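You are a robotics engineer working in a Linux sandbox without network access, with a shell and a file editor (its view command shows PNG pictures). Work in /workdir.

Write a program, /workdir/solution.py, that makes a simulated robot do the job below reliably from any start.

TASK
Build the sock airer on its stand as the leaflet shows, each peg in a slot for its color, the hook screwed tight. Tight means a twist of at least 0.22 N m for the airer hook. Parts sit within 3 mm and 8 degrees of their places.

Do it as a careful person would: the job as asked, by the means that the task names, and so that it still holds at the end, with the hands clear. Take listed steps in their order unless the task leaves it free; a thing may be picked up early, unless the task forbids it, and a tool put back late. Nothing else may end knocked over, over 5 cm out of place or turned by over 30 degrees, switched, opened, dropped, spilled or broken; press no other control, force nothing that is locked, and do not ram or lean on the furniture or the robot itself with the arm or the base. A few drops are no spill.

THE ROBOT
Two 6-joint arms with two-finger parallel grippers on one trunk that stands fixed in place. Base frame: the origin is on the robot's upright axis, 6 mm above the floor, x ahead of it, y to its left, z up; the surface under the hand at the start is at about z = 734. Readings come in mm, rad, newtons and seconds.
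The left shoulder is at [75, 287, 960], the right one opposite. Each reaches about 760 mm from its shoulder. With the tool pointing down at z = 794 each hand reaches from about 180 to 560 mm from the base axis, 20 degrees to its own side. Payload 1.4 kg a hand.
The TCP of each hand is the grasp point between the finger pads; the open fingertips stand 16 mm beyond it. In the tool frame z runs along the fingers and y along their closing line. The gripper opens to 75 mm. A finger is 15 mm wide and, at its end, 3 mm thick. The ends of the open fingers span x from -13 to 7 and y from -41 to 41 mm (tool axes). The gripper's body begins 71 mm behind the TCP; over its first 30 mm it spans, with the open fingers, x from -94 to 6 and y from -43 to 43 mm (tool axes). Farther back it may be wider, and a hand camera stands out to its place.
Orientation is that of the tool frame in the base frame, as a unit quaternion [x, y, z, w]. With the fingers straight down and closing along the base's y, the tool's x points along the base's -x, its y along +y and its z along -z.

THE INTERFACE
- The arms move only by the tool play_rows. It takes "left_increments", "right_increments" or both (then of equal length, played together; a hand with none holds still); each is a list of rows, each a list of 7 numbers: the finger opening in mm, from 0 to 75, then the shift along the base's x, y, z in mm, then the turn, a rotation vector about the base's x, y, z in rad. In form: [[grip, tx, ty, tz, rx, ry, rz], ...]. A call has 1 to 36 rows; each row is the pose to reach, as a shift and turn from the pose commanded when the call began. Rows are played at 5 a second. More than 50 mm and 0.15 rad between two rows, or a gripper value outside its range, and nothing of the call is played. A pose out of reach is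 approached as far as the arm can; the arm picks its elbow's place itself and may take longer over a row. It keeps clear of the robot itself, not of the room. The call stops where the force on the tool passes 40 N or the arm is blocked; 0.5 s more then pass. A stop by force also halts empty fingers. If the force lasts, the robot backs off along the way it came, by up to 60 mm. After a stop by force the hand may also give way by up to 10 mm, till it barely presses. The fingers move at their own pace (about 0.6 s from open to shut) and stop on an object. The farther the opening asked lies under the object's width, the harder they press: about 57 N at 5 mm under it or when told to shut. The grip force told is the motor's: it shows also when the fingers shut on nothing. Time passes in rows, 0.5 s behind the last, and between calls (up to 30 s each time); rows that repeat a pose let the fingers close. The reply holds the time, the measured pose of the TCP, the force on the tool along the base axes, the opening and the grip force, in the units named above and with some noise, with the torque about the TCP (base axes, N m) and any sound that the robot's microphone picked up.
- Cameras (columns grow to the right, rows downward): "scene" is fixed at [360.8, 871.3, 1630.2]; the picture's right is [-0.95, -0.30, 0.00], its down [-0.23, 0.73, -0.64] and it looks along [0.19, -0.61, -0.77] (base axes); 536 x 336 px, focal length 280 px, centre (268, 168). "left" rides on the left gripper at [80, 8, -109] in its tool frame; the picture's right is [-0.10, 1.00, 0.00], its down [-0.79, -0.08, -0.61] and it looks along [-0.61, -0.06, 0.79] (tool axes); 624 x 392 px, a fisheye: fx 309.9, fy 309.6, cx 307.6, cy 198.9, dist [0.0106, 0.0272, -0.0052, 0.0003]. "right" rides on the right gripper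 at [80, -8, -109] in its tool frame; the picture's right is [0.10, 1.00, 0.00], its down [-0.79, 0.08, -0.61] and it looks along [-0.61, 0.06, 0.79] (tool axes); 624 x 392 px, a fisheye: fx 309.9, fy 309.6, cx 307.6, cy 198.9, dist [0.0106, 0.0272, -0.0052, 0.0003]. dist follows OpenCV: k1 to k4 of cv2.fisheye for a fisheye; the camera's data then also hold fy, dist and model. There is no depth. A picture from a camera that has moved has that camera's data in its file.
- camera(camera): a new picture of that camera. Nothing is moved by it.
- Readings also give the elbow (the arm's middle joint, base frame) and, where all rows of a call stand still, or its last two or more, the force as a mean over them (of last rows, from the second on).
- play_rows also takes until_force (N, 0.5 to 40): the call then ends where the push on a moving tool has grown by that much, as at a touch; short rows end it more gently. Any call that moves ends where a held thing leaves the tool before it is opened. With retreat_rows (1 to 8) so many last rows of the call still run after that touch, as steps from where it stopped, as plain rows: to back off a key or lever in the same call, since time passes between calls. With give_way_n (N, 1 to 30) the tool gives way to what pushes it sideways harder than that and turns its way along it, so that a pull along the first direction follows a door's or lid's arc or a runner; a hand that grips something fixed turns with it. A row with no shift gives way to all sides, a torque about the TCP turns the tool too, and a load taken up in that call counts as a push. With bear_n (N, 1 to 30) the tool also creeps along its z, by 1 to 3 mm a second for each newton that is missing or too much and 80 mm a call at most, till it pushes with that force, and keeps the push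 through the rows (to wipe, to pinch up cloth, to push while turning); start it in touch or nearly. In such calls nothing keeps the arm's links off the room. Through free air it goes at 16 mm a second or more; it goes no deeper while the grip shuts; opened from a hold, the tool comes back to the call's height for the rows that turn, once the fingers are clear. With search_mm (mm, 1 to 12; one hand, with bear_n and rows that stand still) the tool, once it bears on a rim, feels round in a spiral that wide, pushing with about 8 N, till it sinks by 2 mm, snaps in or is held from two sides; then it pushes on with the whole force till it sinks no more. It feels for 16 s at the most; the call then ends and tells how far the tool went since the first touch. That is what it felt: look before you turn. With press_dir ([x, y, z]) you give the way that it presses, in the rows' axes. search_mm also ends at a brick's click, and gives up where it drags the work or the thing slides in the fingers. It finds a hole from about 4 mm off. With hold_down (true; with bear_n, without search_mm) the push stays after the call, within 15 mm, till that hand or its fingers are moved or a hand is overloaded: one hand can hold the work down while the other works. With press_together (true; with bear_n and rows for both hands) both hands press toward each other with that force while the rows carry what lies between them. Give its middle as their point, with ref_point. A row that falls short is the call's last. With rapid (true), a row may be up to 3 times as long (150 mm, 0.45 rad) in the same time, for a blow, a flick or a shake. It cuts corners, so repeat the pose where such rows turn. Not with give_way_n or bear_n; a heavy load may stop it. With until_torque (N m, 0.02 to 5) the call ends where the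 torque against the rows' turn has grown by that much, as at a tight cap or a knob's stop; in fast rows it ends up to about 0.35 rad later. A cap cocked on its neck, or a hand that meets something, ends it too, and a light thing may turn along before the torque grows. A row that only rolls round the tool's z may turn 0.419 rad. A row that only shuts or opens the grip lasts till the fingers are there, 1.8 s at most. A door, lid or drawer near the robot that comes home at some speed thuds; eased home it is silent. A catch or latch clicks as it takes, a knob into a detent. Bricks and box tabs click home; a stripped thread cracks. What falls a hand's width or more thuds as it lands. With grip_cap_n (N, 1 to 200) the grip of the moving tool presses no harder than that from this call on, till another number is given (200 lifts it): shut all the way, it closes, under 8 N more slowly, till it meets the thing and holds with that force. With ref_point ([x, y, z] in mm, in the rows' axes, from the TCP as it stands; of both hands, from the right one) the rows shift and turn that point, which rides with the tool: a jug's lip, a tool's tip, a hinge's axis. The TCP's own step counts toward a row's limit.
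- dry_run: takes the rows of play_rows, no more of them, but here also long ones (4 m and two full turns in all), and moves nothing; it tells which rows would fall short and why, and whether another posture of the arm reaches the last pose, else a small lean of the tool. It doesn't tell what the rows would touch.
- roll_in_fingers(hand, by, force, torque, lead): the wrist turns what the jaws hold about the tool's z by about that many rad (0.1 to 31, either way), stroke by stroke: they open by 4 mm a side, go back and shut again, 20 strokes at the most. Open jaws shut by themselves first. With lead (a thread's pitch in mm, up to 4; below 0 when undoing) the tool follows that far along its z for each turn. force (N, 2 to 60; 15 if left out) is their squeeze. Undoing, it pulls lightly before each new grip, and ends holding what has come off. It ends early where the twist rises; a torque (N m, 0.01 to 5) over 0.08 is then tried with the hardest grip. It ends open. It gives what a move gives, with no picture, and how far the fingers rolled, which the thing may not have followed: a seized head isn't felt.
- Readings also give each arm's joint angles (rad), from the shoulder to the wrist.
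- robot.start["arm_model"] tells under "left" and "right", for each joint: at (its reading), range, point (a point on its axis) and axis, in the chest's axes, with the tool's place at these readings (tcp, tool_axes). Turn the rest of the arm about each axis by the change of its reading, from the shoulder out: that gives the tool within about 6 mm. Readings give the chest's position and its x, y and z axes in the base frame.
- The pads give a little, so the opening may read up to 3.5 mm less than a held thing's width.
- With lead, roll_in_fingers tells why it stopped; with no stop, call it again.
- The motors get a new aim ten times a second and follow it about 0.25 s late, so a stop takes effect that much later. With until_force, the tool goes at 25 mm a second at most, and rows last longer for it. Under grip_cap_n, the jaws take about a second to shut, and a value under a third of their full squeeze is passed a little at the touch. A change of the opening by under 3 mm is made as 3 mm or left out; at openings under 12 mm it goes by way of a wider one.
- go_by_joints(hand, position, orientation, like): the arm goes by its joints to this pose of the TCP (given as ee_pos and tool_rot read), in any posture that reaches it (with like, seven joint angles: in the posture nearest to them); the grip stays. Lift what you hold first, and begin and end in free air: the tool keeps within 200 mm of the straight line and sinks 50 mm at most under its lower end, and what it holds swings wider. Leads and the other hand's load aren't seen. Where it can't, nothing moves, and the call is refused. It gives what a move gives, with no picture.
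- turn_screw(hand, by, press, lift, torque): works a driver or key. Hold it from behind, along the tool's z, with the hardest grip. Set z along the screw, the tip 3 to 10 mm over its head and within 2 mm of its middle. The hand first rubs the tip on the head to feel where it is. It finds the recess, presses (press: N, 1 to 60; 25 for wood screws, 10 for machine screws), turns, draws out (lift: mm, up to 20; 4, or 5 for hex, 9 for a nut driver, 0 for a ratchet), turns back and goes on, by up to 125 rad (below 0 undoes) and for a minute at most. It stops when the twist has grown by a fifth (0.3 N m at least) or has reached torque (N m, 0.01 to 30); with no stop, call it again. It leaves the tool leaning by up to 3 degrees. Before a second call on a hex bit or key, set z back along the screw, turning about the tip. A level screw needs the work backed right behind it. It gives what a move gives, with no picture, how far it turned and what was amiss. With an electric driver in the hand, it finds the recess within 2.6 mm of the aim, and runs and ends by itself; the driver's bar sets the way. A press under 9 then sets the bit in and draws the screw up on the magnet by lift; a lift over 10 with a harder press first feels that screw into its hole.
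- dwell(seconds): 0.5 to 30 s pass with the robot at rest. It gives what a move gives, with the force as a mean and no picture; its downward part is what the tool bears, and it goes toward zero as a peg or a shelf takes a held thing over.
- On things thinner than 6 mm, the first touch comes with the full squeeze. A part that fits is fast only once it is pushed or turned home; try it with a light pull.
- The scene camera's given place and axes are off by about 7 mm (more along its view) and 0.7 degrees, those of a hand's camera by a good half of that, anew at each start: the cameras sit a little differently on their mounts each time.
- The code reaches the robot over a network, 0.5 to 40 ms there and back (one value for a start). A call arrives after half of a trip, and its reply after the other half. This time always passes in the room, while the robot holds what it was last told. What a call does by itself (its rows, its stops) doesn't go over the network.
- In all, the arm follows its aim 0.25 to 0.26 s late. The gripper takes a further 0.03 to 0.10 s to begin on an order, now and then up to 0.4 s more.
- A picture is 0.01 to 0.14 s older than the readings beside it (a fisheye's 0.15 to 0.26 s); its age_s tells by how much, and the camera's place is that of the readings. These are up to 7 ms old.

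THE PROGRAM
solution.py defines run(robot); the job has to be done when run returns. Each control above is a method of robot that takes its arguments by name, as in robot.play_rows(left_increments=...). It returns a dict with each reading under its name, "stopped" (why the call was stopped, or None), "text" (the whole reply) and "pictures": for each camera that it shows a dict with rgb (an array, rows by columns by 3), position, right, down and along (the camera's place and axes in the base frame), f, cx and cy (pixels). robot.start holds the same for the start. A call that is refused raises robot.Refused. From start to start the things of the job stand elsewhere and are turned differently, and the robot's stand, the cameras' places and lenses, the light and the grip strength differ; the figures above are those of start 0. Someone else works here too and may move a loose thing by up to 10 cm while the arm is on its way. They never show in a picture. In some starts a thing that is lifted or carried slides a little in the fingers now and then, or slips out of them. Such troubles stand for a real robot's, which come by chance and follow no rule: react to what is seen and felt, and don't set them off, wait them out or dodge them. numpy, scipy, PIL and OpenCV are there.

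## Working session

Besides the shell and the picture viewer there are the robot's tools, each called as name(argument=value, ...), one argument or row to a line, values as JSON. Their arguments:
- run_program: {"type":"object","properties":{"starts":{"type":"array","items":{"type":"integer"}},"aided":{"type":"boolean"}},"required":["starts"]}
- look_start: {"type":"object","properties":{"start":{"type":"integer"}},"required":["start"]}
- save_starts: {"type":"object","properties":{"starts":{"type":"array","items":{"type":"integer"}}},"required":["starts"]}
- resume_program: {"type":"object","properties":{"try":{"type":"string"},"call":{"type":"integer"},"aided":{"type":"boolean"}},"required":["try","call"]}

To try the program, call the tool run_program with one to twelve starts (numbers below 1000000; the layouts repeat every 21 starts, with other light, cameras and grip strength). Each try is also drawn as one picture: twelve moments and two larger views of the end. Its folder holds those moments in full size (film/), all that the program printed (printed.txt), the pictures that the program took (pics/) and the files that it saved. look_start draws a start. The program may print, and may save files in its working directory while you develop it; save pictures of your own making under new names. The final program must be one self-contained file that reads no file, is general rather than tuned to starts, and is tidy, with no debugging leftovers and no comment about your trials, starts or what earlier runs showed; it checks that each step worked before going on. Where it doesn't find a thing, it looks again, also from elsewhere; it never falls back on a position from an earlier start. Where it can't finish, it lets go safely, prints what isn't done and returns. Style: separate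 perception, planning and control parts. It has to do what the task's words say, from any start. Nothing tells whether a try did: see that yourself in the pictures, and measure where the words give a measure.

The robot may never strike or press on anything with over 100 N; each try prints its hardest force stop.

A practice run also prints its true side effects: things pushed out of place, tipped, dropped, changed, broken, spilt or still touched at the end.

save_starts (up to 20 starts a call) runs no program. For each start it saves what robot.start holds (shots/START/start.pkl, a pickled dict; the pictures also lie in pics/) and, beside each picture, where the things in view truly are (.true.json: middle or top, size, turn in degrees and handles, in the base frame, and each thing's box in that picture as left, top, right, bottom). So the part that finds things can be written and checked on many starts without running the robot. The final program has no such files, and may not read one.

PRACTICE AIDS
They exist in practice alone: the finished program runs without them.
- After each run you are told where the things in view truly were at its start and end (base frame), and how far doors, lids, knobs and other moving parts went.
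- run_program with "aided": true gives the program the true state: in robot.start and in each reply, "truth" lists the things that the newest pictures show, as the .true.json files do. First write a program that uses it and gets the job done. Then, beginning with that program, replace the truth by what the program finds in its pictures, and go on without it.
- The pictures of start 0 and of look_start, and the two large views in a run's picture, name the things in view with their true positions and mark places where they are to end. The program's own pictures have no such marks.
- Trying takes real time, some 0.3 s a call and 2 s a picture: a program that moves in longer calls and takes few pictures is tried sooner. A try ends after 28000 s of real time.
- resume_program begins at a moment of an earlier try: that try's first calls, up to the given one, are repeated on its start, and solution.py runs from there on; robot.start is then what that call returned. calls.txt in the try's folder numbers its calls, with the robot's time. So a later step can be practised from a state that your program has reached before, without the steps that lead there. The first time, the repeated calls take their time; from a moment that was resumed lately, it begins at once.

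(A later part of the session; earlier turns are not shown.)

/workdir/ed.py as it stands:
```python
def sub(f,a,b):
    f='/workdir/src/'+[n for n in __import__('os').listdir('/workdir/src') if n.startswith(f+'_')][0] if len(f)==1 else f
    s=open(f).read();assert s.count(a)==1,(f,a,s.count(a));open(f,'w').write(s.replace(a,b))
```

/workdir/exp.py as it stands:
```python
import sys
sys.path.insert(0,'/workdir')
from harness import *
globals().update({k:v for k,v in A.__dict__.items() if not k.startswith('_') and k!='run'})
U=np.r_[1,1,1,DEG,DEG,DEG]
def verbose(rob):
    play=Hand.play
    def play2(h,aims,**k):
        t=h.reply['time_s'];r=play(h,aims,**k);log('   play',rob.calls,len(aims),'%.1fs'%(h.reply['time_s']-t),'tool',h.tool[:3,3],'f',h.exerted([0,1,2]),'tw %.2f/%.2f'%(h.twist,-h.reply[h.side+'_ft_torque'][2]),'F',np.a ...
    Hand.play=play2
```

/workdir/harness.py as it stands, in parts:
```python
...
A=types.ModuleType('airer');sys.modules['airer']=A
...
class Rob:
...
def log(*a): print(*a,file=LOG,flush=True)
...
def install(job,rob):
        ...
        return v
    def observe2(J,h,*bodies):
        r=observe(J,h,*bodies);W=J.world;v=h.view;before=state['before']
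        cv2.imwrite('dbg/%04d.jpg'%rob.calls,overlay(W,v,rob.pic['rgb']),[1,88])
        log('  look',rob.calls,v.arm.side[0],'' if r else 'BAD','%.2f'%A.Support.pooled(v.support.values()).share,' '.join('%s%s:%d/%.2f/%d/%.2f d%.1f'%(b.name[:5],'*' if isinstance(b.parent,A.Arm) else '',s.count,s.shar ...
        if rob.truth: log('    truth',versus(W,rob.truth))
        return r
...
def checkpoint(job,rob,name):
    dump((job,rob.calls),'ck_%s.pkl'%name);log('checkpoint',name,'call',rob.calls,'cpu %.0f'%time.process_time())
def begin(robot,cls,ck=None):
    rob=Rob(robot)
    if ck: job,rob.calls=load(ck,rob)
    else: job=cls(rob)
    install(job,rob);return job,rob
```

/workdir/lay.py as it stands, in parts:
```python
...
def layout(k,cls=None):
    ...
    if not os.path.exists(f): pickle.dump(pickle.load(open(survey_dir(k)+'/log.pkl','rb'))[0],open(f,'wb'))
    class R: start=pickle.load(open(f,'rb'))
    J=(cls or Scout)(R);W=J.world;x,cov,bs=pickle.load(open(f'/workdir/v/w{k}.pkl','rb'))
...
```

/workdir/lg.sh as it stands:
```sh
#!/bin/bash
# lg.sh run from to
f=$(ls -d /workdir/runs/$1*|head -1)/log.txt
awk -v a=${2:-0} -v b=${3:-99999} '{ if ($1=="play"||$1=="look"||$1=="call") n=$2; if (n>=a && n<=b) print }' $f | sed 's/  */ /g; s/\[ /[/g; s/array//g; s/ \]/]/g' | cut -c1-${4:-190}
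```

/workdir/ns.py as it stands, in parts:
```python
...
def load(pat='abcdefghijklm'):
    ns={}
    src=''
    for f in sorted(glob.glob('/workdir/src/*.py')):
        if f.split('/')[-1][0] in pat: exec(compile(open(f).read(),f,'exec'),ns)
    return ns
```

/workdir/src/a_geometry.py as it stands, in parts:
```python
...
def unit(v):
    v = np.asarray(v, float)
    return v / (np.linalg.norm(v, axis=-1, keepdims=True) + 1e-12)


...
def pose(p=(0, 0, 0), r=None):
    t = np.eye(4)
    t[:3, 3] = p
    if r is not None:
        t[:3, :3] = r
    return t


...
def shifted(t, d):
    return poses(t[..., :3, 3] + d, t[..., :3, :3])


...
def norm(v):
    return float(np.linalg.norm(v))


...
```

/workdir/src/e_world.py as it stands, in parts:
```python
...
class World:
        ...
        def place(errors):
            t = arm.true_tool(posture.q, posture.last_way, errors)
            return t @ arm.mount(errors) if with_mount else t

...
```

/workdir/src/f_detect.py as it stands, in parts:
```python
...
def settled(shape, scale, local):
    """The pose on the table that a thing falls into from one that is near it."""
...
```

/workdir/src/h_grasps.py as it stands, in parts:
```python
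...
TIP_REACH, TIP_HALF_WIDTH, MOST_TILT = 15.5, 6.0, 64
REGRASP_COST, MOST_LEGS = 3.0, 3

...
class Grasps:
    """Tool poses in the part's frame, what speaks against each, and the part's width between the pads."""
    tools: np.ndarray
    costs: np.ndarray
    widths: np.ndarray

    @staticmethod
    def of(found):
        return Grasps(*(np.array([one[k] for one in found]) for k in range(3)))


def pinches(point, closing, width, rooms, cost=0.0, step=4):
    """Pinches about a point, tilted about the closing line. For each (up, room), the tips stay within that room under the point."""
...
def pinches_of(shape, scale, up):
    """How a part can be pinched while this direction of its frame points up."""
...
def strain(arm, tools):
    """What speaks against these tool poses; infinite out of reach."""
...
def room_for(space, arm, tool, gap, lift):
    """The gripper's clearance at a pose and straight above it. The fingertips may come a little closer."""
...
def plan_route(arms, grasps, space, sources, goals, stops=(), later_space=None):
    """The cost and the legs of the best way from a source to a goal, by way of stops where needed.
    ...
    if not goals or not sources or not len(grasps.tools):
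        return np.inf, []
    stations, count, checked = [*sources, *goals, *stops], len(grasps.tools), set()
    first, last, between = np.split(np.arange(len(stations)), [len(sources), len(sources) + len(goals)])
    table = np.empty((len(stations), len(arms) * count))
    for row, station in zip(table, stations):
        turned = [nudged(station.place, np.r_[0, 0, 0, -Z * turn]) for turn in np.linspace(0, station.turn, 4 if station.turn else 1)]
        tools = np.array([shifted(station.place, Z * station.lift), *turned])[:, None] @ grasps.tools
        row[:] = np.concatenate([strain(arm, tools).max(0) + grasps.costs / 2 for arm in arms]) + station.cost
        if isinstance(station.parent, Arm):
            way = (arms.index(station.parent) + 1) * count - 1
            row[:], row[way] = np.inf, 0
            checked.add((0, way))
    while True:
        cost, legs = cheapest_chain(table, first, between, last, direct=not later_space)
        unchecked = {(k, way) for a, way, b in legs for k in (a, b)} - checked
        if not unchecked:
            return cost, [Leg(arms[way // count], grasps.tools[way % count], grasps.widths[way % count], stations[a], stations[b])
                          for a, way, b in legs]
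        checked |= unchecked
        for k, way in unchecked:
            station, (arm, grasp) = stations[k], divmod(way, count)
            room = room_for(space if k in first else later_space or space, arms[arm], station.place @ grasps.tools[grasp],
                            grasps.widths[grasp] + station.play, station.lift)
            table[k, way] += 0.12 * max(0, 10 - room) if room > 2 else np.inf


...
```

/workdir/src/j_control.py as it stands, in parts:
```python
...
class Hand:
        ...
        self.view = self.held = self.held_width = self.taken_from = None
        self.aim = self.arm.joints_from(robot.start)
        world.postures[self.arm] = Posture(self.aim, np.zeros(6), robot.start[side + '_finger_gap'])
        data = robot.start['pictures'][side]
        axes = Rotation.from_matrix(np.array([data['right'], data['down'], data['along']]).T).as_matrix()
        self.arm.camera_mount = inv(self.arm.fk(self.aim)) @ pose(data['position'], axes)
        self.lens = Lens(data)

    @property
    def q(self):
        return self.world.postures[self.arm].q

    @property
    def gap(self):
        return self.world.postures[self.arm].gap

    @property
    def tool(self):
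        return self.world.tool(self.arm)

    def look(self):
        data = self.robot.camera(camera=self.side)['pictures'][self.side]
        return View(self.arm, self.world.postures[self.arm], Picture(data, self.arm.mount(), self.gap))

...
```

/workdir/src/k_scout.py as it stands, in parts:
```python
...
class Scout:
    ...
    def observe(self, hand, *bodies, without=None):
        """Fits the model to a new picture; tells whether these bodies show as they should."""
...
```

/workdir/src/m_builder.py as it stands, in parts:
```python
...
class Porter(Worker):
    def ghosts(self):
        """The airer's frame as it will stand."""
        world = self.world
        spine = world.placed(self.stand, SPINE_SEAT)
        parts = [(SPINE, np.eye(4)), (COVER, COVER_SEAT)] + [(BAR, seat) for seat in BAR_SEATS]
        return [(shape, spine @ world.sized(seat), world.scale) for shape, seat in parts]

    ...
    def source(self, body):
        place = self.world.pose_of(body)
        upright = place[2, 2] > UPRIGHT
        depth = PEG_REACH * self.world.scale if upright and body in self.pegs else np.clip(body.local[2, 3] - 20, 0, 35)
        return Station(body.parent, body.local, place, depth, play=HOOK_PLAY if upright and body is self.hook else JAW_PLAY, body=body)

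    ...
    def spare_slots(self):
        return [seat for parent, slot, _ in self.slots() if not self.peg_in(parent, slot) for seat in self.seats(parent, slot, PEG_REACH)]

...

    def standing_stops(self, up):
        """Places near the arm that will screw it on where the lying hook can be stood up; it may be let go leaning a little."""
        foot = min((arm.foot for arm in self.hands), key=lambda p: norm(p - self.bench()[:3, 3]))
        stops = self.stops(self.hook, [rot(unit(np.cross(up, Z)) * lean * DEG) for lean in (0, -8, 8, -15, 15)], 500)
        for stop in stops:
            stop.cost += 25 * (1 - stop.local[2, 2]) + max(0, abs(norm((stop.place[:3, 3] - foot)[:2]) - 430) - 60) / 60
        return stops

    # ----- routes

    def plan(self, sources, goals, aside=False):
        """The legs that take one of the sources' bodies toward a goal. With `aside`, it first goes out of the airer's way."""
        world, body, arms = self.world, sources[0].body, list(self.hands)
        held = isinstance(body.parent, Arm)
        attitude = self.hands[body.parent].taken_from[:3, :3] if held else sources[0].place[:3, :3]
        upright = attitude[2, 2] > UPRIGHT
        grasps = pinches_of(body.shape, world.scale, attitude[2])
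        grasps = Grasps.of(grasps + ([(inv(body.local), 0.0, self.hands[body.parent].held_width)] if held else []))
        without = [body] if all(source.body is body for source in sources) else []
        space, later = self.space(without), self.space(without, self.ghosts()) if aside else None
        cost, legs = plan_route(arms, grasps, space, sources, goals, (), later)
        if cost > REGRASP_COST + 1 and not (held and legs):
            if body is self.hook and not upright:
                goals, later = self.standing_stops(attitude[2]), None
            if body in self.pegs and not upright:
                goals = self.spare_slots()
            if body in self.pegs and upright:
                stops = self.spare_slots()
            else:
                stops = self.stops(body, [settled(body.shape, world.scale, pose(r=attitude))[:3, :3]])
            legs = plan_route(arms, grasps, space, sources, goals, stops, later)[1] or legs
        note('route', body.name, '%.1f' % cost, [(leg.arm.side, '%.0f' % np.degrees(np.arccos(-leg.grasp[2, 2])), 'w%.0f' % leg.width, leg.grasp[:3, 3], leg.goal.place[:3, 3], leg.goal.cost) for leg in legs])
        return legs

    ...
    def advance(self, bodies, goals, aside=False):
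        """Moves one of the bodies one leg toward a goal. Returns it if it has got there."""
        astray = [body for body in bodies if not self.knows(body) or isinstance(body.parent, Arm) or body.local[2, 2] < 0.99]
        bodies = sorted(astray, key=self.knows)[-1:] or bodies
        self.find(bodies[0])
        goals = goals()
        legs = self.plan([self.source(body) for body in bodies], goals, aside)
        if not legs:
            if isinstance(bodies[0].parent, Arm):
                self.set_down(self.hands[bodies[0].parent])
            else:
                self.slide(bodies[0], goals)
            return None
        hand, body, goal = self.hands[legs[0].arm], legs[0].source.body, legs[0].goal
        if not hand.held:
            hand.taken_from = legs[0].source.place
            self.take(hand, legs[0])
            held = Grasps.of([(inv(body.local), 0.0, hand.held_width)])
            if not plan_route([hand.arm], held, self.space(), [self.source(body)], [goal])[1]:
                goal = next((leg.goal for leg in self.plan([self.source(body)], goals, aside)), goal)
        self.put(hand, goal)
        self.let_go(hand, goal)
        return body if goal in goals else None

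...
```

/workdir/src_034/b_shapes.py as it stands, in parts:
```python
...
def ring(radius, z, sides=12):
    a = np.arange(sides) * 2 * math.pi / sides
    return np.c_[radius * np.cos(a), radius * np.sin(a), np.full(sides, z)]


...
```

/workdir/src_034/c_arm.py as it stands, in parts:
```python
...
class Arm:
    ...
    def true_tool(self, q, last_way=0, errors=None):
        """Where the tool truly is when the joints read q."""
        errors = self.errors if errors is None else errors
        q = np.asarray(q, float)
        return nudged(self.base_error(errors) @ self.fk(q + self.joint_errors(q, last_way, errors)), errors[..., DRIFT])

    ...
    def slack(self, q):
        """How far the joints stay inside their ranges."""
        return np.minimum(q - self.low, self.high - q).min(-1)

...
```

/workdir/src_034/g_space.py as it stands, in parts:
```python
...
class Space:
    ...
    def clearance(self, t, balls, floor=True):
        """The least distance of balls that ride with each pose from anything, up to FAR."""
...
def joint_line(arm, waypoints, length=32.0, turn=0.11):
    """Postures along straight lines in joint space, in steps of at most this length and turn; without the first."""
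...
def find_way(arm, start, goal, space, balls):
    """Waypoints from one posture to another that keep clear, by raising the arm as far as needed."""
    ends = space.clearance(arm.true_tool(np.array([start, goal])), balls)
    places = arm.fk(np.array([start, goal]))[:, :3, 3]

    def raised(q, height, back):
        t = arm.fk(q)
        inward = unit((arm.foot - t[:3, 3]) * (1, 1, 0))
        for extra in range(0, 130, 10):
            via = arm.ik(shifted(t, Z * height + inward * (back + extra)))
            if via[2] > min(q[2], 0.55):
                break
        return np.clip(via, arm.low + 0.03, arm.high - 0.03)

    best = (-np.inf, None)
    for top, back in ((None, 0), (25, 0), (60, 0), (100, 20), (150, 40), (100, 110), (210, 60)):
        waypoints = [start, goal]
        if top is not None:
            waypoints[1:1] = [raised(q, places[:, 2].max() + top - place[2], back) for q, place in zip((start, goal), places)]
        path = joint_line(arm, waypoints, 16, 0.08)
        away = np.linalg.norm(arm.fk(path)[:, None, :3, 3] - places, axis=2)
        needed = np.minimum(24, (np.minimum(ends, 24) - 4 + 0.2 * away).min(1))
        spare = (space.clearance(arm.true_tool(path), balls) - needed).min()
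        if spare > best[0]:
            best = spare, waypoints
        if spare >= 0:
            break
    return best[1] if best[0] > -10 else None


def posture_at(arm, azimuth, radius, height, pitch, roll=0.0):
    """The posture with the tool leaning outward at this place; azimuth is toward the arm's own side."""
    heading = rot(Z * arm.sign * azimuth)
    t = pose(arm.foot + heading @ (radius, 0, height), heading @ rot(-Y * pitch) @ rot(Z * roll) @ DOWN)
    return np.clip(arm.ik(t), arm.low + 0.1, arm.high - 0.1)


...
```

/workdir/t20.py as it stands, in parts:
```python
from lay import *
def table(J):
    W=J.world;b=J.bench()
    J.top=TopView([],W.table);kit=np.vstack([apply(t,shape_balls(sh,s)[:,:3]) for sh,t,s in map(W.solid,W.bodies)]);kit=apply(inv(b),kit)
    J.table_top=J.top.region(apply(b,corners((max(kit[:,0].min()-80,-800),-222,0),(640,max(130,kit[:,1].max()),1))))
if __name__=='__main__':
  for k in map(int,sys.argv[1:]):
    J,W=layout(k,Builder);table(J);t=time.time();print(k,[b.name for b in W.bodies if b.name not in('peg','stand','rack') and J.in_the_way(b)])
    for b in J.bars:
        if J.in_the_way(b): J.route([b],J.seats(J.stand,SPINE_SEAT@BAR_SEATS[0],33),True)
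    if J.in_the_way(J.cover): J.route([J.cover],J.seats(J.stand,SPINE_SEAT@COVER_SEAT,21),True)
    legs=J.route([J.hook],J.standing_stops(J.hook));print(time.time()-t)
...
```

```bash
cd /workdir && python3 - <<'EOF'
from ed import sub
s=open('src/g_space.py').read()
a=s.index('    best = (-np.inf, None)\n    for top, back');b=s.index('def posture_at')
s=s[:a]+'''    def spare(waypoints):
        path = joint_line(arm, waypoints, 16, 0.08)
        away = np.linalg.norm(arm.fk(path)[:, None, :3, 3] - places, axis=2)
        needed = np.minimum(24, (np.minimum(ends, 24) - 4 + 0.2 * away).min(1))
        room = space.clearance(arm.true_tool(path), balls)
        return (room - needed).min() - 100 * (room.min() < min(3, ends.min() - 3))

    def ways_out(q):
        steps = arm.ik(shifted(arm.fk(q), np.vstack([0 * Z] + [ring(radius, 0) for radius in (30, 65, 110)])))
        return [[q, step, raised(step, space.floor + 260 - arm.fk(q)[2, 3], 0)] for step in [q, *steps[arm.slack(steps) > 0]]]

    def ways():
        yield [start, goal]
        for top, back in ((25, 0), (60, 0), (100, 20), (150, 40), (100, 110), (210, 60)):
            yield [start, *(raised(q, places[:, 2].max() + top - place[2], back) for q, place in zip((start, goal), places)), goal]
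        yield max(ways_out(start), key=spare) + max(ways_out(goal), key=spare)[::-1]

    best = (-25, None)
    for waypoints in ways():
        best = max(best, (spare(waypoints), waypoints), key=lambda way: way[0])
        if best[0] >= 0:
            break
    return best[1]


'''+s[b:]
s=s.replace("np.vstack([0 * Z] + [ring(radius, 0) for radius in (30, 65, 110)])","np.vstack([ring(radius, 0) for radius in (30, 65, 110)])")
open('src/g_space.py','w').write(s)
sub('h','''    """Tool poses in the part's frame, what speaks against each, and the part's width between the pads."""
    tools: np.ndarray
    costs: np.ndarray
    widths: np.ndarray

    @staticmethod
    def of(found):
        return Grasps(*(np.array([one[k] for one in found]) for k in range(3)))
''','''    """Tool poses in the part's frame, what speaks against each, and the part's width between the pads."""
    tools: np.ndarray
    costs: np.ndarray
    widths: np.ndarray
    upright_only: np.ndarray

    @staticmethod
    def of(found, upright_only=()):
        every = [*upright_only, *found]
        return Grasps(*(np.array([one[k] for one in every]) for k in range(3)), np.arange(len(every)) < len(upright_only))
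''')
sub('h','''        row[:] = np.concatenate([strain(arm, tools).max(0) + grasps.costs / 2 for arm in arms]) + station.cost
''','''        costs = np.where(grasps.upright_only & (station.place[2, 2] < UPRIGHT), np.inf, grasps.costs / 2 + station.cost)
        row[:] = np.concatenate([strain(arm, tools).max(0) + costs for arm in arms])
''')
sub('h','''            room = room_for(space if k in first else later_space or space, arms[arm], station.place @ grasps.tools[grasp],
                            grasps.widths[grasp] + station.play, station.lift)
            table[k, way] += 0.12 * max(0, 10 - room) if room > 2 else np.inf
''','''            hold = space if k in first else later_space or space, arms[arm], station.place @ grasps.tools[grasp], grasps.widths[grasp] + station.play
            room = room_for(*hold, station.lift)
            table[k, way] += 0.12 * max(0, 10 - room) + OVERHANG_COST * (room_for(*hold, 130) < 2) if room > 2 else np.inf
''')
sub('h','REGRASP_COST, MOST_LEGS = 3.0, 3','REGRASP_COST, OVERHANG_COST, MOST_LEGS = 3.0, 5.0, 3')
s=open('src/m_builder.py').read()
a=s.index('    def standing_stops');b=s.index("        note('route'")
s=s[:a]+'''    def standing_stops(self, up):
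        """Places where the lying hook can be stood up; it may be let go leaning a little."""
        stops = self.stops(self.hook, [rot(unit(np.cross(up, Z)) * lean * DEG) for lean in (0, -8, 8, -15, 15)], 600)
        for stop in stops:
            stop.cost += 15 * (1 - stop.local[2, 2])
        return stops

    # ----- routes

    def plan(self, sources, goals, aside=False):
        """The legs that take one of the sources' bodies to a goal. With `aside`, it first goes out of the airer's way."""
        world, body, arms = self.world, sources[0].body, list(self.hands)
        holder = self.hands.get(body.parent)
        attitude = (holder.taken_from if holder else sources[0].place)[:3, :3]
        upright = attitude[2, 2] > UPRIGHT
        grasps = Grasps.of(pinches_of(body.shape, world.scale, attitude[2]) + ([holder.grasp] if holder else []),
                           [] if upright else pinches_of(body.shape, world.scale, Z))
        without = [body] if all(source.body is body for source in sources) else []
        space, later = self.space(without), self.space(without, self.ghosts()) if aside else None
        cost, legs = plan_route(arms, grasps, space, sources, goals, (), later)
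        if cost > REGRASP_COST + 1 and not (holder and legs):
            stops = self.spare_slots() if body in self.pegs else []
            if body is self.hook and not upright:
                stops += self.standing_stops(attitude[2])
            if not (body in self.pegs and upright):
                stops += self.stops(body, [settled(body.shape, world.scale, pose(r=attitude))[:3, :3]])
            cost, legs = plan_route(arms, grasps, space, sources, goals, stops, later)
'''+s[b:]
s=s.replace('''            held = Grasps.of([(inv(body.local), 0.0, hand.held_width)])
            if not plan_route([hand.arm], held,''','''            if not plan_route([hand.arm], Grasps.of([hand.grasp]),''').replace('''        held = Grasps.of([(inv(body.local), 0.0, hand.held_width)])
        legs = plan_route([hand.arm], held,''','''        legs = plan_route([hand.arm], Grasps.of([hand.grasp]),''')
open('src/m_builder.py','w').write(s)
sub('j','''    def look(self):''','''    @property
    def grasp(self):
        return inv(self.held.local), 0.0, self.held_width

    def look(self):''')
sub('lay.py',"class R: start=pickle.load(open(f,'rb'))","class R: start=pickle.load(open(f,'rb'));Refused=ZeroDivisionError")
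EOF
cat > dry.sh <<'EOF'
#!/bin/bash
(timeout 550 python3 t46.py 0 1 2 3 4 5 6 7 8 9 10 > v/a.txt 2>&1 & timeout 550 python3 t46.py 11 12 13 14 15 16 17 18 19 20 > v/b.txt 2>&1; wait); cat v/a.txt v/b.txt | sed 's/pe\([0-9]\)/\1/g' | cut -c1-${1:-330}
EOF
chmod +x dry.sh; grep -n "def table" -A8 t20.py; timeout 100 python3 t46.py 0 | sed 's/array//g; s/  */ /g' | head -14 | cut -c1-250;  timeout 100 python3 t46.py 3 | sed 's/array//g; s/  */ /g'| head -8 | cut -c1-250
```

```text
2:def table(J):
3-    W=J.world;b=J.bench()
4-    J.top=TopView([],W.table);kit=np.vstack([apply(t,shape_balls(sh,s)[:,:3]) for sh,t,s in map(W.solid,W.bodies)]);kit=apply(inv(b),kit)
5-    J.table_top=J.top.region(apply(b,corners((max(kit[:,0].min()-80,-800),-222,0),(640,max(130,kit[:,1].max()),1))))
6-if __name__=='__main__':
7-  for k in map(int,sys.argv[1:]):
8-    J,W=layout(k,Builder);table(J);t=time.time();print(k,[b.name for b in W.bodies if b.name not in('peg','stand','rack') and J.in_the_way(b)])
9-    for b in J.bars:
10-        if J.in_the_way(b): J.route([b],J.seats(J.stand,SPINE_SEAT@BAR_SEATS[0],33),True)
route hook 7.8 [('right', '128', 'w29', ([-2. , 5.4, 3.4]), ([ 523.1, -392. , 754.3]), 0.0), ('right', '60', 'w29', ([-4.8, 13.1, 15.9]), ([568.4, 116.6, 855.1]), 2.1)]
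route cover strip 10.5 [('right', '24', 'w28', ([-110.5, 0. , 18.6]), ([ 607.5, -252.5, 736.9]), np.float32(0.21139514)), ('right', '48', 'w28', ([-78.4, 0. , 16.8]), ([568.4, 116.6, 837.2]), 0.0)]
route spine 7.8 [('left', '16', 'w28', ([ 3.3, 0. , 18.6]), ([403.4, 276.4, 736.9]), np.float32(0.5704651)), ('right', '48', 'w28', ([82.8, 0. , 16.8]), ([568.3, 116.6, 811.4]), 0.0)]
route spine 2.1 [('right', '48', 'w28', ([82.9, 0. , 16.8]), ([568.3, 116.6, 811.4]), 0.0)]
route cross bar 0.9 [('left', '32', 'w28', ([-35.6, 0. , 18.3]), ([568.3, 116.6, 825.3]), 0.0)]
route cross bar 0.9 [('left', '32', 'w28', ([-35.6, 0. , 18.3]), ([579.2, 215.5, 825.3]), 0.0)]
route cross bar 1.3 [('left', '40', 'w28', ([51.6, 0. , 17.7]), ([557.5, 17.7, 825.3]), 0.0)]
route cover strip 3.1 [('right', '48', 'w28', ([-78.4, 0. , 16.8]), ([568.4, 116.6, 837.2]), 0.0)]
route hook 3.1 [('right', '60', 'w29', ([-4.8, 13.1, 15.9]), ([568.4, 116.6, 855.1]), 2.1)]
strokes left 36.00000000007887 [270. 408.]
route peg 3.5 [('left', '36', 'w16', ([-9.2, 0. , 19.6]), ([627.8, 110.1, 859. ]), 1.4666666666666666)]
route peg 1.5 [('left', '48', 'w16', ([-12.6, 0. , 18.3]), ([616.9, 11.2, 837. ]), 0.0)]
route peg 4.7 [('left', '60', 'w16', ([-16.4, 0. , 16.4]), ([638.6, 209. , 870.9]), 2.2666666666666666)]
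route peg 2.8 [('right', '56', 'w22', ([ 0. , -15.1, 17.1]), ([509. , 123.1, 837.4]), 0.0)]
route hook 8.5 [('left', '84', 'w29', ([-2.3, 6.2, 8.7]), ([578.6, 324.6, 755.9]), np.float32(0.13523266)), ('left', '48', 'w29', ([-3.7, 10.3, 17.8]), ([239.1, 506. , 857.4]), 2.1)]
route cross bar inf []
route cross bar inf []
route cross bar inf []
route cross bar inf []
route cross bar inf []
route cross bar 3.9 [('left', '40', 'w28', ([-102.4, 0. , 17.7]), ([239. , 506. , 827.4]), 0.0)]
slide [-21.2 -21.2 0. ]
```

```bash
cd /workdir && sed -i 's/max(kit\[:,0\].min()-80,-800),-222/kit[:,0].min()-80,min(-222,kit[:,1].min()-20)/; s/max(130,kit\[:,1\].max())/max(130,kit[:,1].max()+15)/' t20.py && python3 - <<'EOF'
from ed import sub
sub('k','kit.max(0) + (200, 0, 0)','kit.max(0) + (200, 15, 0)')
EOF
cat > solution.py <<'EOF'
import sys
sys.path.insert(0,'/workdir')
from exp import *
import traceback
def run(robot):
    J,rob=begin(robot,Builder);verbose(rob);A.print=lambda *a:(log('PRINT',rob.calls,*a),print(rob.calls,*a))
    A.Builder=lambda r:J
    try: A.run(rob)
    except Exception: log(traceback.format_exc());raise
    finally: checkpoint(J,rob,'end')
EOF
cp solution.py sol_full.py; ./dry.sh
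```

```text
0 19s lho8_ rco24_ | lsp16_ rsp48 | lcr32 lcr32 lcr40 | rco48 | lho36T100 screw l36/138 | l35^1.5 l48 l59^2.3 r59x l47x^2.1 r36 | l52^1.5 l56^2.3 l49^0.7 l36 l60 r27 | r48 l51x |
1 32s rho16_ lcr16_ rco48_ | lsp16 | lcr16 lcr16 lcr48 | rco40 | rho40T100 screw l12/191 | l24 l44 l36 r41 r50x r15 | l45^2.1 l35 r44 r31 l48 r17 | r20 r16R l24 |
2 19s rho16_ | lsp16 | lcr16 lcr16 lcr24 | rco48 | rho36T100 screw l12/191 | l20 l20 l32 l45 r16 l40 | l20^0.7 l36 l20 l31 r14 l46 | r21 l44 |
3 41s lho12_ DRAGcr(10,-33)l DRAGcr(10,-33)l DRAGcr(-21,-21)l lco32_ | lsp8 | lcr16 lcr16 lcr40 | lco24 | lho52T70 screw l12/191 | l20 l19 l20 l16^0.7 l20 l16 | l12 l20 l19 l8 l12 l17 | l13 l13 |
4 19s lho4_ | lsp16 | lcr16 lcr16 lcr16 | rco40 | lho36T100 screw l12/191 | l20 l31 l20 l43 r20 r15 l16 | l20^1.5 l20 l36 l28 r14 r52x | r24 l43 |
5 27s rho36_ DRAGco(-90,52)r lco48_ lco48_ lco48_ lco48_ | lsp8 | lcr16 lcr16 lcr40 | rco40 | rho40T70 screw l12/191 | l25^0.7 l31 l25 l46 r35 r16R l20 | l43^2.1 l38 l43 l21 r23 l32 | r41 r17R l16 |
6 22s lho40_ | lsp16 | lcr24 lcr32 lcr32 | rco48 | lho16T175 screw l12/191 | l23 l27 l28 l46 l42 r16R l20 | l35 l36 l38 l31 r23 l50 | r34 r18R l12 |
7 50s lho52_ DRAGco(0,-45)r lco48_ lco48_ DRAGco(15,25)r lco48_ DRAGco(7,12)r DRAGco(-3,14)r lco48_ DRAGco(15,25)r lco48_ DRAGco(7,12)r DRAGco(-3,14)r lco48_ DRAGco(15,25)r | lsp0 | lcr16 lcr16 lcr16 | DRAGco(0,-130)r DRAGco(31,-115)r rco48 | lho12T175 screw l12/191 | l23 l43 l35 l55 r27 r14 l16 | l36^0.7 l28 l45 r36 r16 r58x | 
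8 31s DRAGho(-125,-33)l lho16_ lcr32_ | lsp16 | lcr24 lcr24 lcr40 | rco48 | lho36T135 screw l12/191 | l28 l35 l29 l45 l46 r15R l20 | l38 l35 l43 l20 l37 l49 | l31x r41 |
9 16s rho20_ | lsp32 | lcr16 lcr16 lcr32 | rco40 | rho40T100 screw l12/191 | l24 r37 l35 r36 r15 l55 | l41^1.5 r43 l45 r26 r15 r48x | r21 r16R l24 |
10 31s lho36_ lcr8_ DRAGco(-45,0)r | lsp16 | lcr16 lcr16 lcr32 | rco48 | lho12T175 screw l12/191 | l24 l19 l28 l45 l39 r24 l20 | l32 l28 l37 l20 r24 l29 | r33 l43^2.1 |
11 43s DRAGho(0,-75)r DRAGho(-125,-33)r rho20_ rcr24_ | lsp16 | lcr24 rcr24 lcr32 | rco24 | rho36T135 screw l12/191 | l32^0.7 l47 r28 r22 r16 r45x | l41^0.7 r37 l49^0.7 r15 r15 r31 | r16 r15R l32 |
12 19s rho12_ rco48_ | lsp0 | lcr16 lcr16 lcr16 | rco48 | rho36T70 screw l12/191 | l29 l44 l36 l59 r35 r16R l24 | l40^0.7 l38 l48^0.7 l51 r26 r59x^0.7 | l50x r52 |
13 22s rho12_ rco32_ | lsp48 | lcr32 lcr24 lcr40 | rco48 | rho40T100 screw l48/126 | r16 l48^3.0 l64^3.0 r42 r42 r24 r47^2.1 | l57^2.3 r15 l48^0.7 r51^1.5 r32 r49 r16 | r35 r12R l64x^0.7 |
14 181s DRAGho(-130,0)r DRAGho(-130,0)r lho48_ rho12_ DRAGco(6,34)r DRAGco(6,34)r DRAGco(6,34)r DRAGco(6,34)r DRAGco(6,34)r DRAGco(6,34)r DRAGco(6,34)r DRAGco(6,34)r DRAGco(6,34)r DRAGco(6,34)r DRAGco(6,34)l DRAGco(6,34)r DRAGco(6,34)r DRAGco(6,34)r | lsp48 | lcr32 lcr32 lcr48 | DRAGco(0,-60)NO DRAGco(6,34)NO DRAGco(-6,-34)NO DR
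15 31s rho16_ lcr16_ | lsp40 | lcr24 lcr24 lcr24 | rco24 | rho36T135 screw l12/191 | l27 r27 l48 r23 l39 r15 | l36 l37 r37 r16 l53 r16 | r16 r12R l32 |
16 79s DRAGho(23,86)NO DRAGho(0,-90)r rho48_ DRAGco(-7,-28)r DRAGco(34,-6)r DRAGco(34,-6)r DRAGco(-77,-44)r DRAGco(-3,-14)r DRAGco(34,-6)r DRAGco(34,-6)r DRAGco(34,-6)r DRAGco(-21,21)r DRAGco(-10,10)r DRAGco(34,-6)r DRAGco(-125,-33)r DRAGco(34,-6)r DRAGco(-45,0)r | lsp16_ rsp48 | lcr32 lcr24 lcr48 | rco24_ rco48 | rho36T70 screw
17 24s lho16_ lcr24_ | lsp8 | lcr16 lcr16 lcr32 | lco48 | lho40T135 screw l12/191 | l18 l29 l20 l18 l23 l45 | l18^0.7 l21 l27 l20 l22 l33 | l17 l27 |
18 33s rho16_ rcr40_ lco48_ | lsp16 | lcr16 lcr16 rcr48_ lcr16 | lco16 | rho40T100 screw l12/191 | l24 l39 l36 r40 l55 r15 | l36^0.7 l44 l45 r33 l47 r14 | r24 r16R l20 |
19 19s lho16_ lcr32_ | lsp32 | lcr16 lcr40 lcr32 | rco40 | lho36T100 screw l40/150 | r68x l39 r36 r27 r14 r47 | l53^2.3 r15 l44 r45 r17 r16 r44 | r24 r12R l48 |
20 18s rho36_ lco48_ | lsp16 | lcr16 lcr16 lcr24 | rco24 | rho36T100 screw l12/191 | l24 r32 l32 r31 l51 r16 | l28^1.5 l28 l44 r22 r15 l44 | l36 r15 |
```

run_program(
  starts=[4],
  aided=true,
)

```text
start 4: the program crashed; ended at 195 s after 98 calls; force stops 0; side effects: none; picture: runs/036_start4/film.png
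truly, at the start (base frame, mm): airer spine middle [405.0, 313.0, 765.0], turned -150.0 degrees; cross bar middle [380.0, 506.0, 746.0], turned 176.0 degrees; cross bar middle [422.0, 670.0, 746.0], turned 180.0 degrees; cross bar middle [348.0, 576.0, 746.0], turned 6.0 degrees; cover strip middle [525.0, -213.0, 745.0], turned 100.0 degrees; red hanging peg middle [471.0, -183.0, 786.0], turned -84.0 degrees; red hanging peg middle [357.0, -137.0, 786.0], turned -84.0 degrees; yellow hanging peg middle [297.0, -84.0, 786.0], turned -84.0 degrees; yellow hanging peg middle [310.0, -201.0, 786.0], turned -84.0 degrees; yellow hanging peg middle [370.0, -253.0, 786.0], turned -84.0 degrees; yellow hanging peg middle [404.0, -73.0, 786.0], turned -84.0 degrees; yellow hanging peg middle [417.0, -189.0, 786.0], turned -84.0 degrees; yellow hanging peg middle [477.0, -241.0, 786.0], turned -84.0 degrees; blue hanging peg middle [303.0, -142.0, 786.0], turned -84.0 degrees; blue hanging peg middle [316.0, -259.0, 786.0], turned -84.0 degrees; blue hanging peg middle [351.0, -78.0, 786.0], turned -84.0 degrees
truly, at the end (base frame, mm): airer spine middle [405.0, 313.0, 765.0], turned -150.0 degrees; cross bar middle [380.0, 506.0, 746.0], turned 176.0 degrees; cross bar middle [422.0, 670.0, 746.0], turned 180.0 degrees; cross bar middle [348.0, 576.0, 746.0], turned 6.0 degrees; cover strip middle [525.0, -213.0, 745.0], turned 100.0 degrees; yellow hanging peg middle [310.0, -201.0, 786.0], turned -84.0 degrees; yellow hanging peg middle [370.0, -253.0, 786.0], turned -84.0 degrees; yellow hanging peg middle [417.0, -189.0, 786.0], turned -84.0 degrees; yellow hanging peg middle [477.0, -241.0, 786.0], turned -84.0 degrees; blue hanging peg middle [316.0, -259.0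, 786.0], turned -84.0 degrees; blue hanging peg middle [363.0, -195.0, 786.0], turned -84.0 degrees; blue hanging peg middle [424.0, -247.0, 786.0], turned -84.0 degrees; airer hook middle [315.0, 399.0, 752.0], turned 134.0 degrees
60 Done: looking round
69 Trying again: the fingers did not get round the hook
Traceback (most recent call last):
  File "solution.py", line 8, in run
    try: A.run(rob)
         ~~~~~^^^^^
  File "/workdir/src/m_builder.py", line 286, in run
    steps[0][1]()
    ~~~~~~~~~~~^^
  File "/workdir/src/m_builder.py", line 211, in clear_site
    self.insist(lambda: self.is_ready(body, goals), 7)
    ~~~~~~~~~~~^^^^^^^^^^^^^^^^^^^^^^^^^^^^^^^^^^^^^^^
  File "/workdir/src/m_builder.py", line 171, in insist
    result = step()
  File "/workdir/src/m_builder.py", line 211, in <lambda>
    self.insist(lambda: self.is_ready(body, goals), 7)
                        ~~~~~~~~~~~~~^^^^^^^^^^^^^
  File "/workdir/src/m_builder.py", line 200, in is_ready
    self.advance([body], goals, aside=True)
    ~~~~~~~~~~~~^^^^^^^^^^^^^^^^^^^^^^^^^^^
  File "/workdir/src/m_builder.py", line 150, in advance
    self.let_go(hand, goal)
    ~~~~~~~~~~~^^^^^^^^^^^^
  File "/workdir/src/l_worker.py", line 124, in let_go
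    self.confirm(hand, body)
    ~~~~~~~~~~~~^^^^^^^^^^^^
  File "/workdir/src/l_worker.py", line 132, in confirm
    self.observe(hand, without=body)
    ~~~~~~~~~~~~^^^^^^^^^^^^^^^^^^^^
TypeError: install.<locals>.observe2() got an unexpected keyword argument 'without'

During handling of the above exception, another exception occurred:

Traceback (most recent call last):
  File "solution.py", line 10, in run
    finally: checkpoint(J,rob,'end')
             ~~~~~~~~~~^^^^^^^^^^^^^
  File "/workdir/harness.py", line 68, in checkpoint
    dump((job,rob.calls),'ck_%s.pkl'%name);log('checkpoint',name,'call',rob.calls,'cpu %.0f'%time.process_time())
    ~~~~^^^^^^^^^^^^^^^^^^^^^^^^^^^^^^^^^^
  File "/workdir/harness.py", line 28, in dump
    P(open(path,'wb')).dump(obj)
    ~~~~~~~~~~~~~~~~~~~~~~~^^^^^
_pickle.PicklingError: Can't pickle <class 'airer.Builder'>: it's not the same object as airer.Builder
```

```bash
cd /workdir && python3 - <<'EOF'
from ed import sub
sub('harness.py','''def observe2(J,h,*bodies):
        r=observe(J,h,*bodies)''','''def observe2(J,h,*bodies,**k):
        r=observe(J,h,*bodies,**k)''')
sub('sol_full.py','A.Builder=lambda r:J','B=A.Builder;A.Builder=lambda r:(setattr(A,"Builder",B),J)[1]')
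EOF
cp sol_full.py solution.py; ./lg.sh 036 60 70 170
```

```text
 look 60 r 0.92 
 truth spine[-0.9 -6.2 0.8] cross[2.1 -6.8 1.] cross[1.1 -5.5 1.1] cross[1.7 -5.6 1.1] hook[-3.1 -7.1 2.] cover[-6.1 -6.6 0.9] rackpegs[-2.9 -4.5 0.4]
PRINT 60 Done: looking round
route hook 5.9 [('left', '95', 'w31', ([-1.9, 3.7, 8.2]), ([235. , 388.7, 758.2]), 0.0), ('left', '55', 'w31', ([-5.5, 10.4, 16.8]), ([429.4, 163.7, 868.3]), 0.8)]
 play 62 38 14.3s tool [176.5 -536.9 1024.1] f [-0. 0.1 1.8] tw 0.02/-0.03 F [-0.4 1. -1.5] gap 74.9 
 play 63 28 42.1s tool [515.9 78. 794.5] f [0.1 0. -1.] tw -0.06/0.05 F [-3.7 2.5 0.8] gap 43.9 
 look 64 l 0.92 hook:69/0.87/39/0.90 d1.2
 truth spine[-0.9 -6.1 0.8] cross[2.3 -6.6 1.] cross[1.2 -5.4 1.1] cross[1.8 -5.4 1.1] hook[-3.1 -7.1 1.9] cover[-6.1 -6.8 0.9] rackpegs[-3. -4.6 0.4]
 play 65 3 1.5s tool [513.2 78.7 772.9] f [-0.4 0.1 -0.9] tw 0.05/0.02 F [3.5 -2.1 -1.7] gap 43.9 
 play 66 2 1.0s tool [510.1 78.1 762.8] f [-0. 0.1 -0.9] tw 0.06/0.04 F [-3.1 1.5 1.7] gap 43.9 
 look 67 l 0.88 hook:57/0.77/28/0.86 d4.2
 truth spine[-0.9 -6.1 0.8] cross[2.4 -6.5 1.] cross[1.3 -5.4 1.1] cross[1.9 -5.3 1.1] hook[-3.2 -7.2 2.2] cover[-6.2 -6.9 0.9] rackpegs[-3.1 -4.7 0.4]
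 play 68 3 1.3s tool [506.7 77.2 754.7] f [-2.9 1.2 -2.2] tw 0.12/0.05 F [0.9 -0.4 4.7] gap 44.2 
 play 69 3 1.1s tool [506.3 78.1 755.3] f [-4.8 1.7 -7.1] tw 0.10/0.04 F [2.5 -1.2 6.6] gap 44.2 
PRINT 69 Trying again: the fingers did not get round the hook
 play 70 5 1.5s tool [502.2 79.2 757.4] f [-3.6 2. 1.] tw 0.07/0.04 F [3.2 -0.9 -0.7] gap 43.7 
route hook 6.1 [('left', '103', 'w31', ([-1.8, 4.4, 7.4]), ([287.8, 366.3, 758.2]), 0.0), ('left', '63', 'w31', ([-5.1, 12.5, 15.3]), ([429.4, 163.6, 868.4]), 1.5)]
```

run_program(
  starts=[4],
  aided=true,
)

```text
start 4: the program ran to its end; ended at 1655 s after 1761 calls; force stops 6, the hardest at 46 N; side effects: none; picture: runs/037_start4/film.png
truly, at the start (base frame, mm): airer spine middle [405.0, 313.0, 765.0], turned -150.0 degrees; cross bar middle [380.0, 506.0, 746.0], turned 176.0 degrees; cross bar middle [422.0, 670.0, 746.0], turned 180.0 degrees; cross bar middle [348.0, 576.0, 746.0], turned 6.0 degrees; cover strip middle [525.0, -213.0, 745.0], turned 100.0 degrees; red hanging peg middle [471.0, -183.0, 786.0], turned -84.0 degrees; red hanging peg middle [357.0, -137.0, 786.0], turned -84.0 degrees; yellow hanging peg middle [297.0, -84.0, 786.0], turned -84.0 degrees; yellow hanging peg middle [310.0, -201.0, 786.0], turned -84.0 degrees; yellow hanging peg middle [370.0, -253.0, 786.0], turned -84.0 degrees; yellow hanging peg middle [404.0, -73.0, 786.0], turned -84.0 degrees; yellow hanging peg middle [417.0, -189.0, 786.0], turned -84.0 degrees; yellow hanging peg middle [477.0, -241.0, 786.0], turned -84.0 degrees; blue hanging peg middle [303.0, -142.0, 786.0], turned -84.0 degrees; blue hanging peg middle [316.0, -259.0, 786.0], turned -84.0 degrees; blue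 hanging peg middle [351.0, -78.0, 786.0], turned -84.0 degrees
truly, at the end (base frame, mm): airer spine middle [431.0, 169.0, 846.0], turned 96.0 degrees; cross bar middle [419.0, 277.0, 842.0], turned -174.0 degrees; cross bar middle [443.0, 62.0, 842.0], turned -174.0 degrees; cross bar middle [431.0, 170.0, 842.0], turned 8.0 degrees; cover strip middle [431.0, 170.0, 854.0], turned 96.0 degrees; yellow hanging peg middle [297.0, -84.0, 786.0], turned -84.0 degrees; yellow hanging peg middle [310.0, -201.0, 786.0], turned -84.0 degrees; yellow hanging peg middle [370.0, -253.0, 786.0], turned -84.0 degrees; yellow hanging peg middle [417.0, -189.0, 786.0], turned -84.0 degrees; yellow hanging peg middle [477.0, -241.0, 786.0], turned -84.0 degrees; blue hanging peg middle [303.0, -142.0, 786.0], turned -84.0 degrees; blue hanging peg middle [316.0, -259.0, 786.0], turned -84.0 degrees; blue hanging peg middle [363.0, -195.0, 786.0], turned -84.0 degrees; blue hanging peg middle [424.0, -247.0, 786.0], turned -84.0 degrees; airer hook middle [282.0, 491.0, 752.0], turned 46.0 degrees
61 Done: looking round
195 Trying again: the hook does not go into its place
400 Trying again: the hook does not go into its place
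605 Trying again: the hook does not go into its place
810 Trying again: the hook does not go into its place
1015 Trying again: the hook does not go into its place
1220 Trying again: the hook does not go into its place
1249 Trying again: the hook does not go into its place
1261 Done: clearing the site
1292 Done: the spine on the stand
1380 Trying again: the fingers did not get round the cross bar
1407 Done: the cross bars
1440 Done: the cover strip
1482 Trying again: short
1484 Trying again: stopped in row 7 (left hand): the force on the tool passed its limit at 45 N (the readings are from after the stop); the commanded pose is now the measured one
1486 Trying again: stopped in row 8 (left hand): the force on the tool passed its limit at 42 N (the readings are from after the stop); the commanded pose is now the measured one
1515 Trying again: the hook does not go into its place
1543 Trying again: the hook does not go into its place
1572 Trying again: the hook does not go into its place
1601 Trying again: the hook does not go into its place
1630 Trying again: the hook does not go into its place
1659 Trying again: the hook does not go into its place
1688 Trying again: the hook does not go into its place
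1717 Trying again: the hook does not go into its place
1746 Trying again: the hook does not go into its place
1747 Not done, as the hook does not go into its place: the hook screwed tight, the yellow pegs, the blue pegs, the red pegs
```

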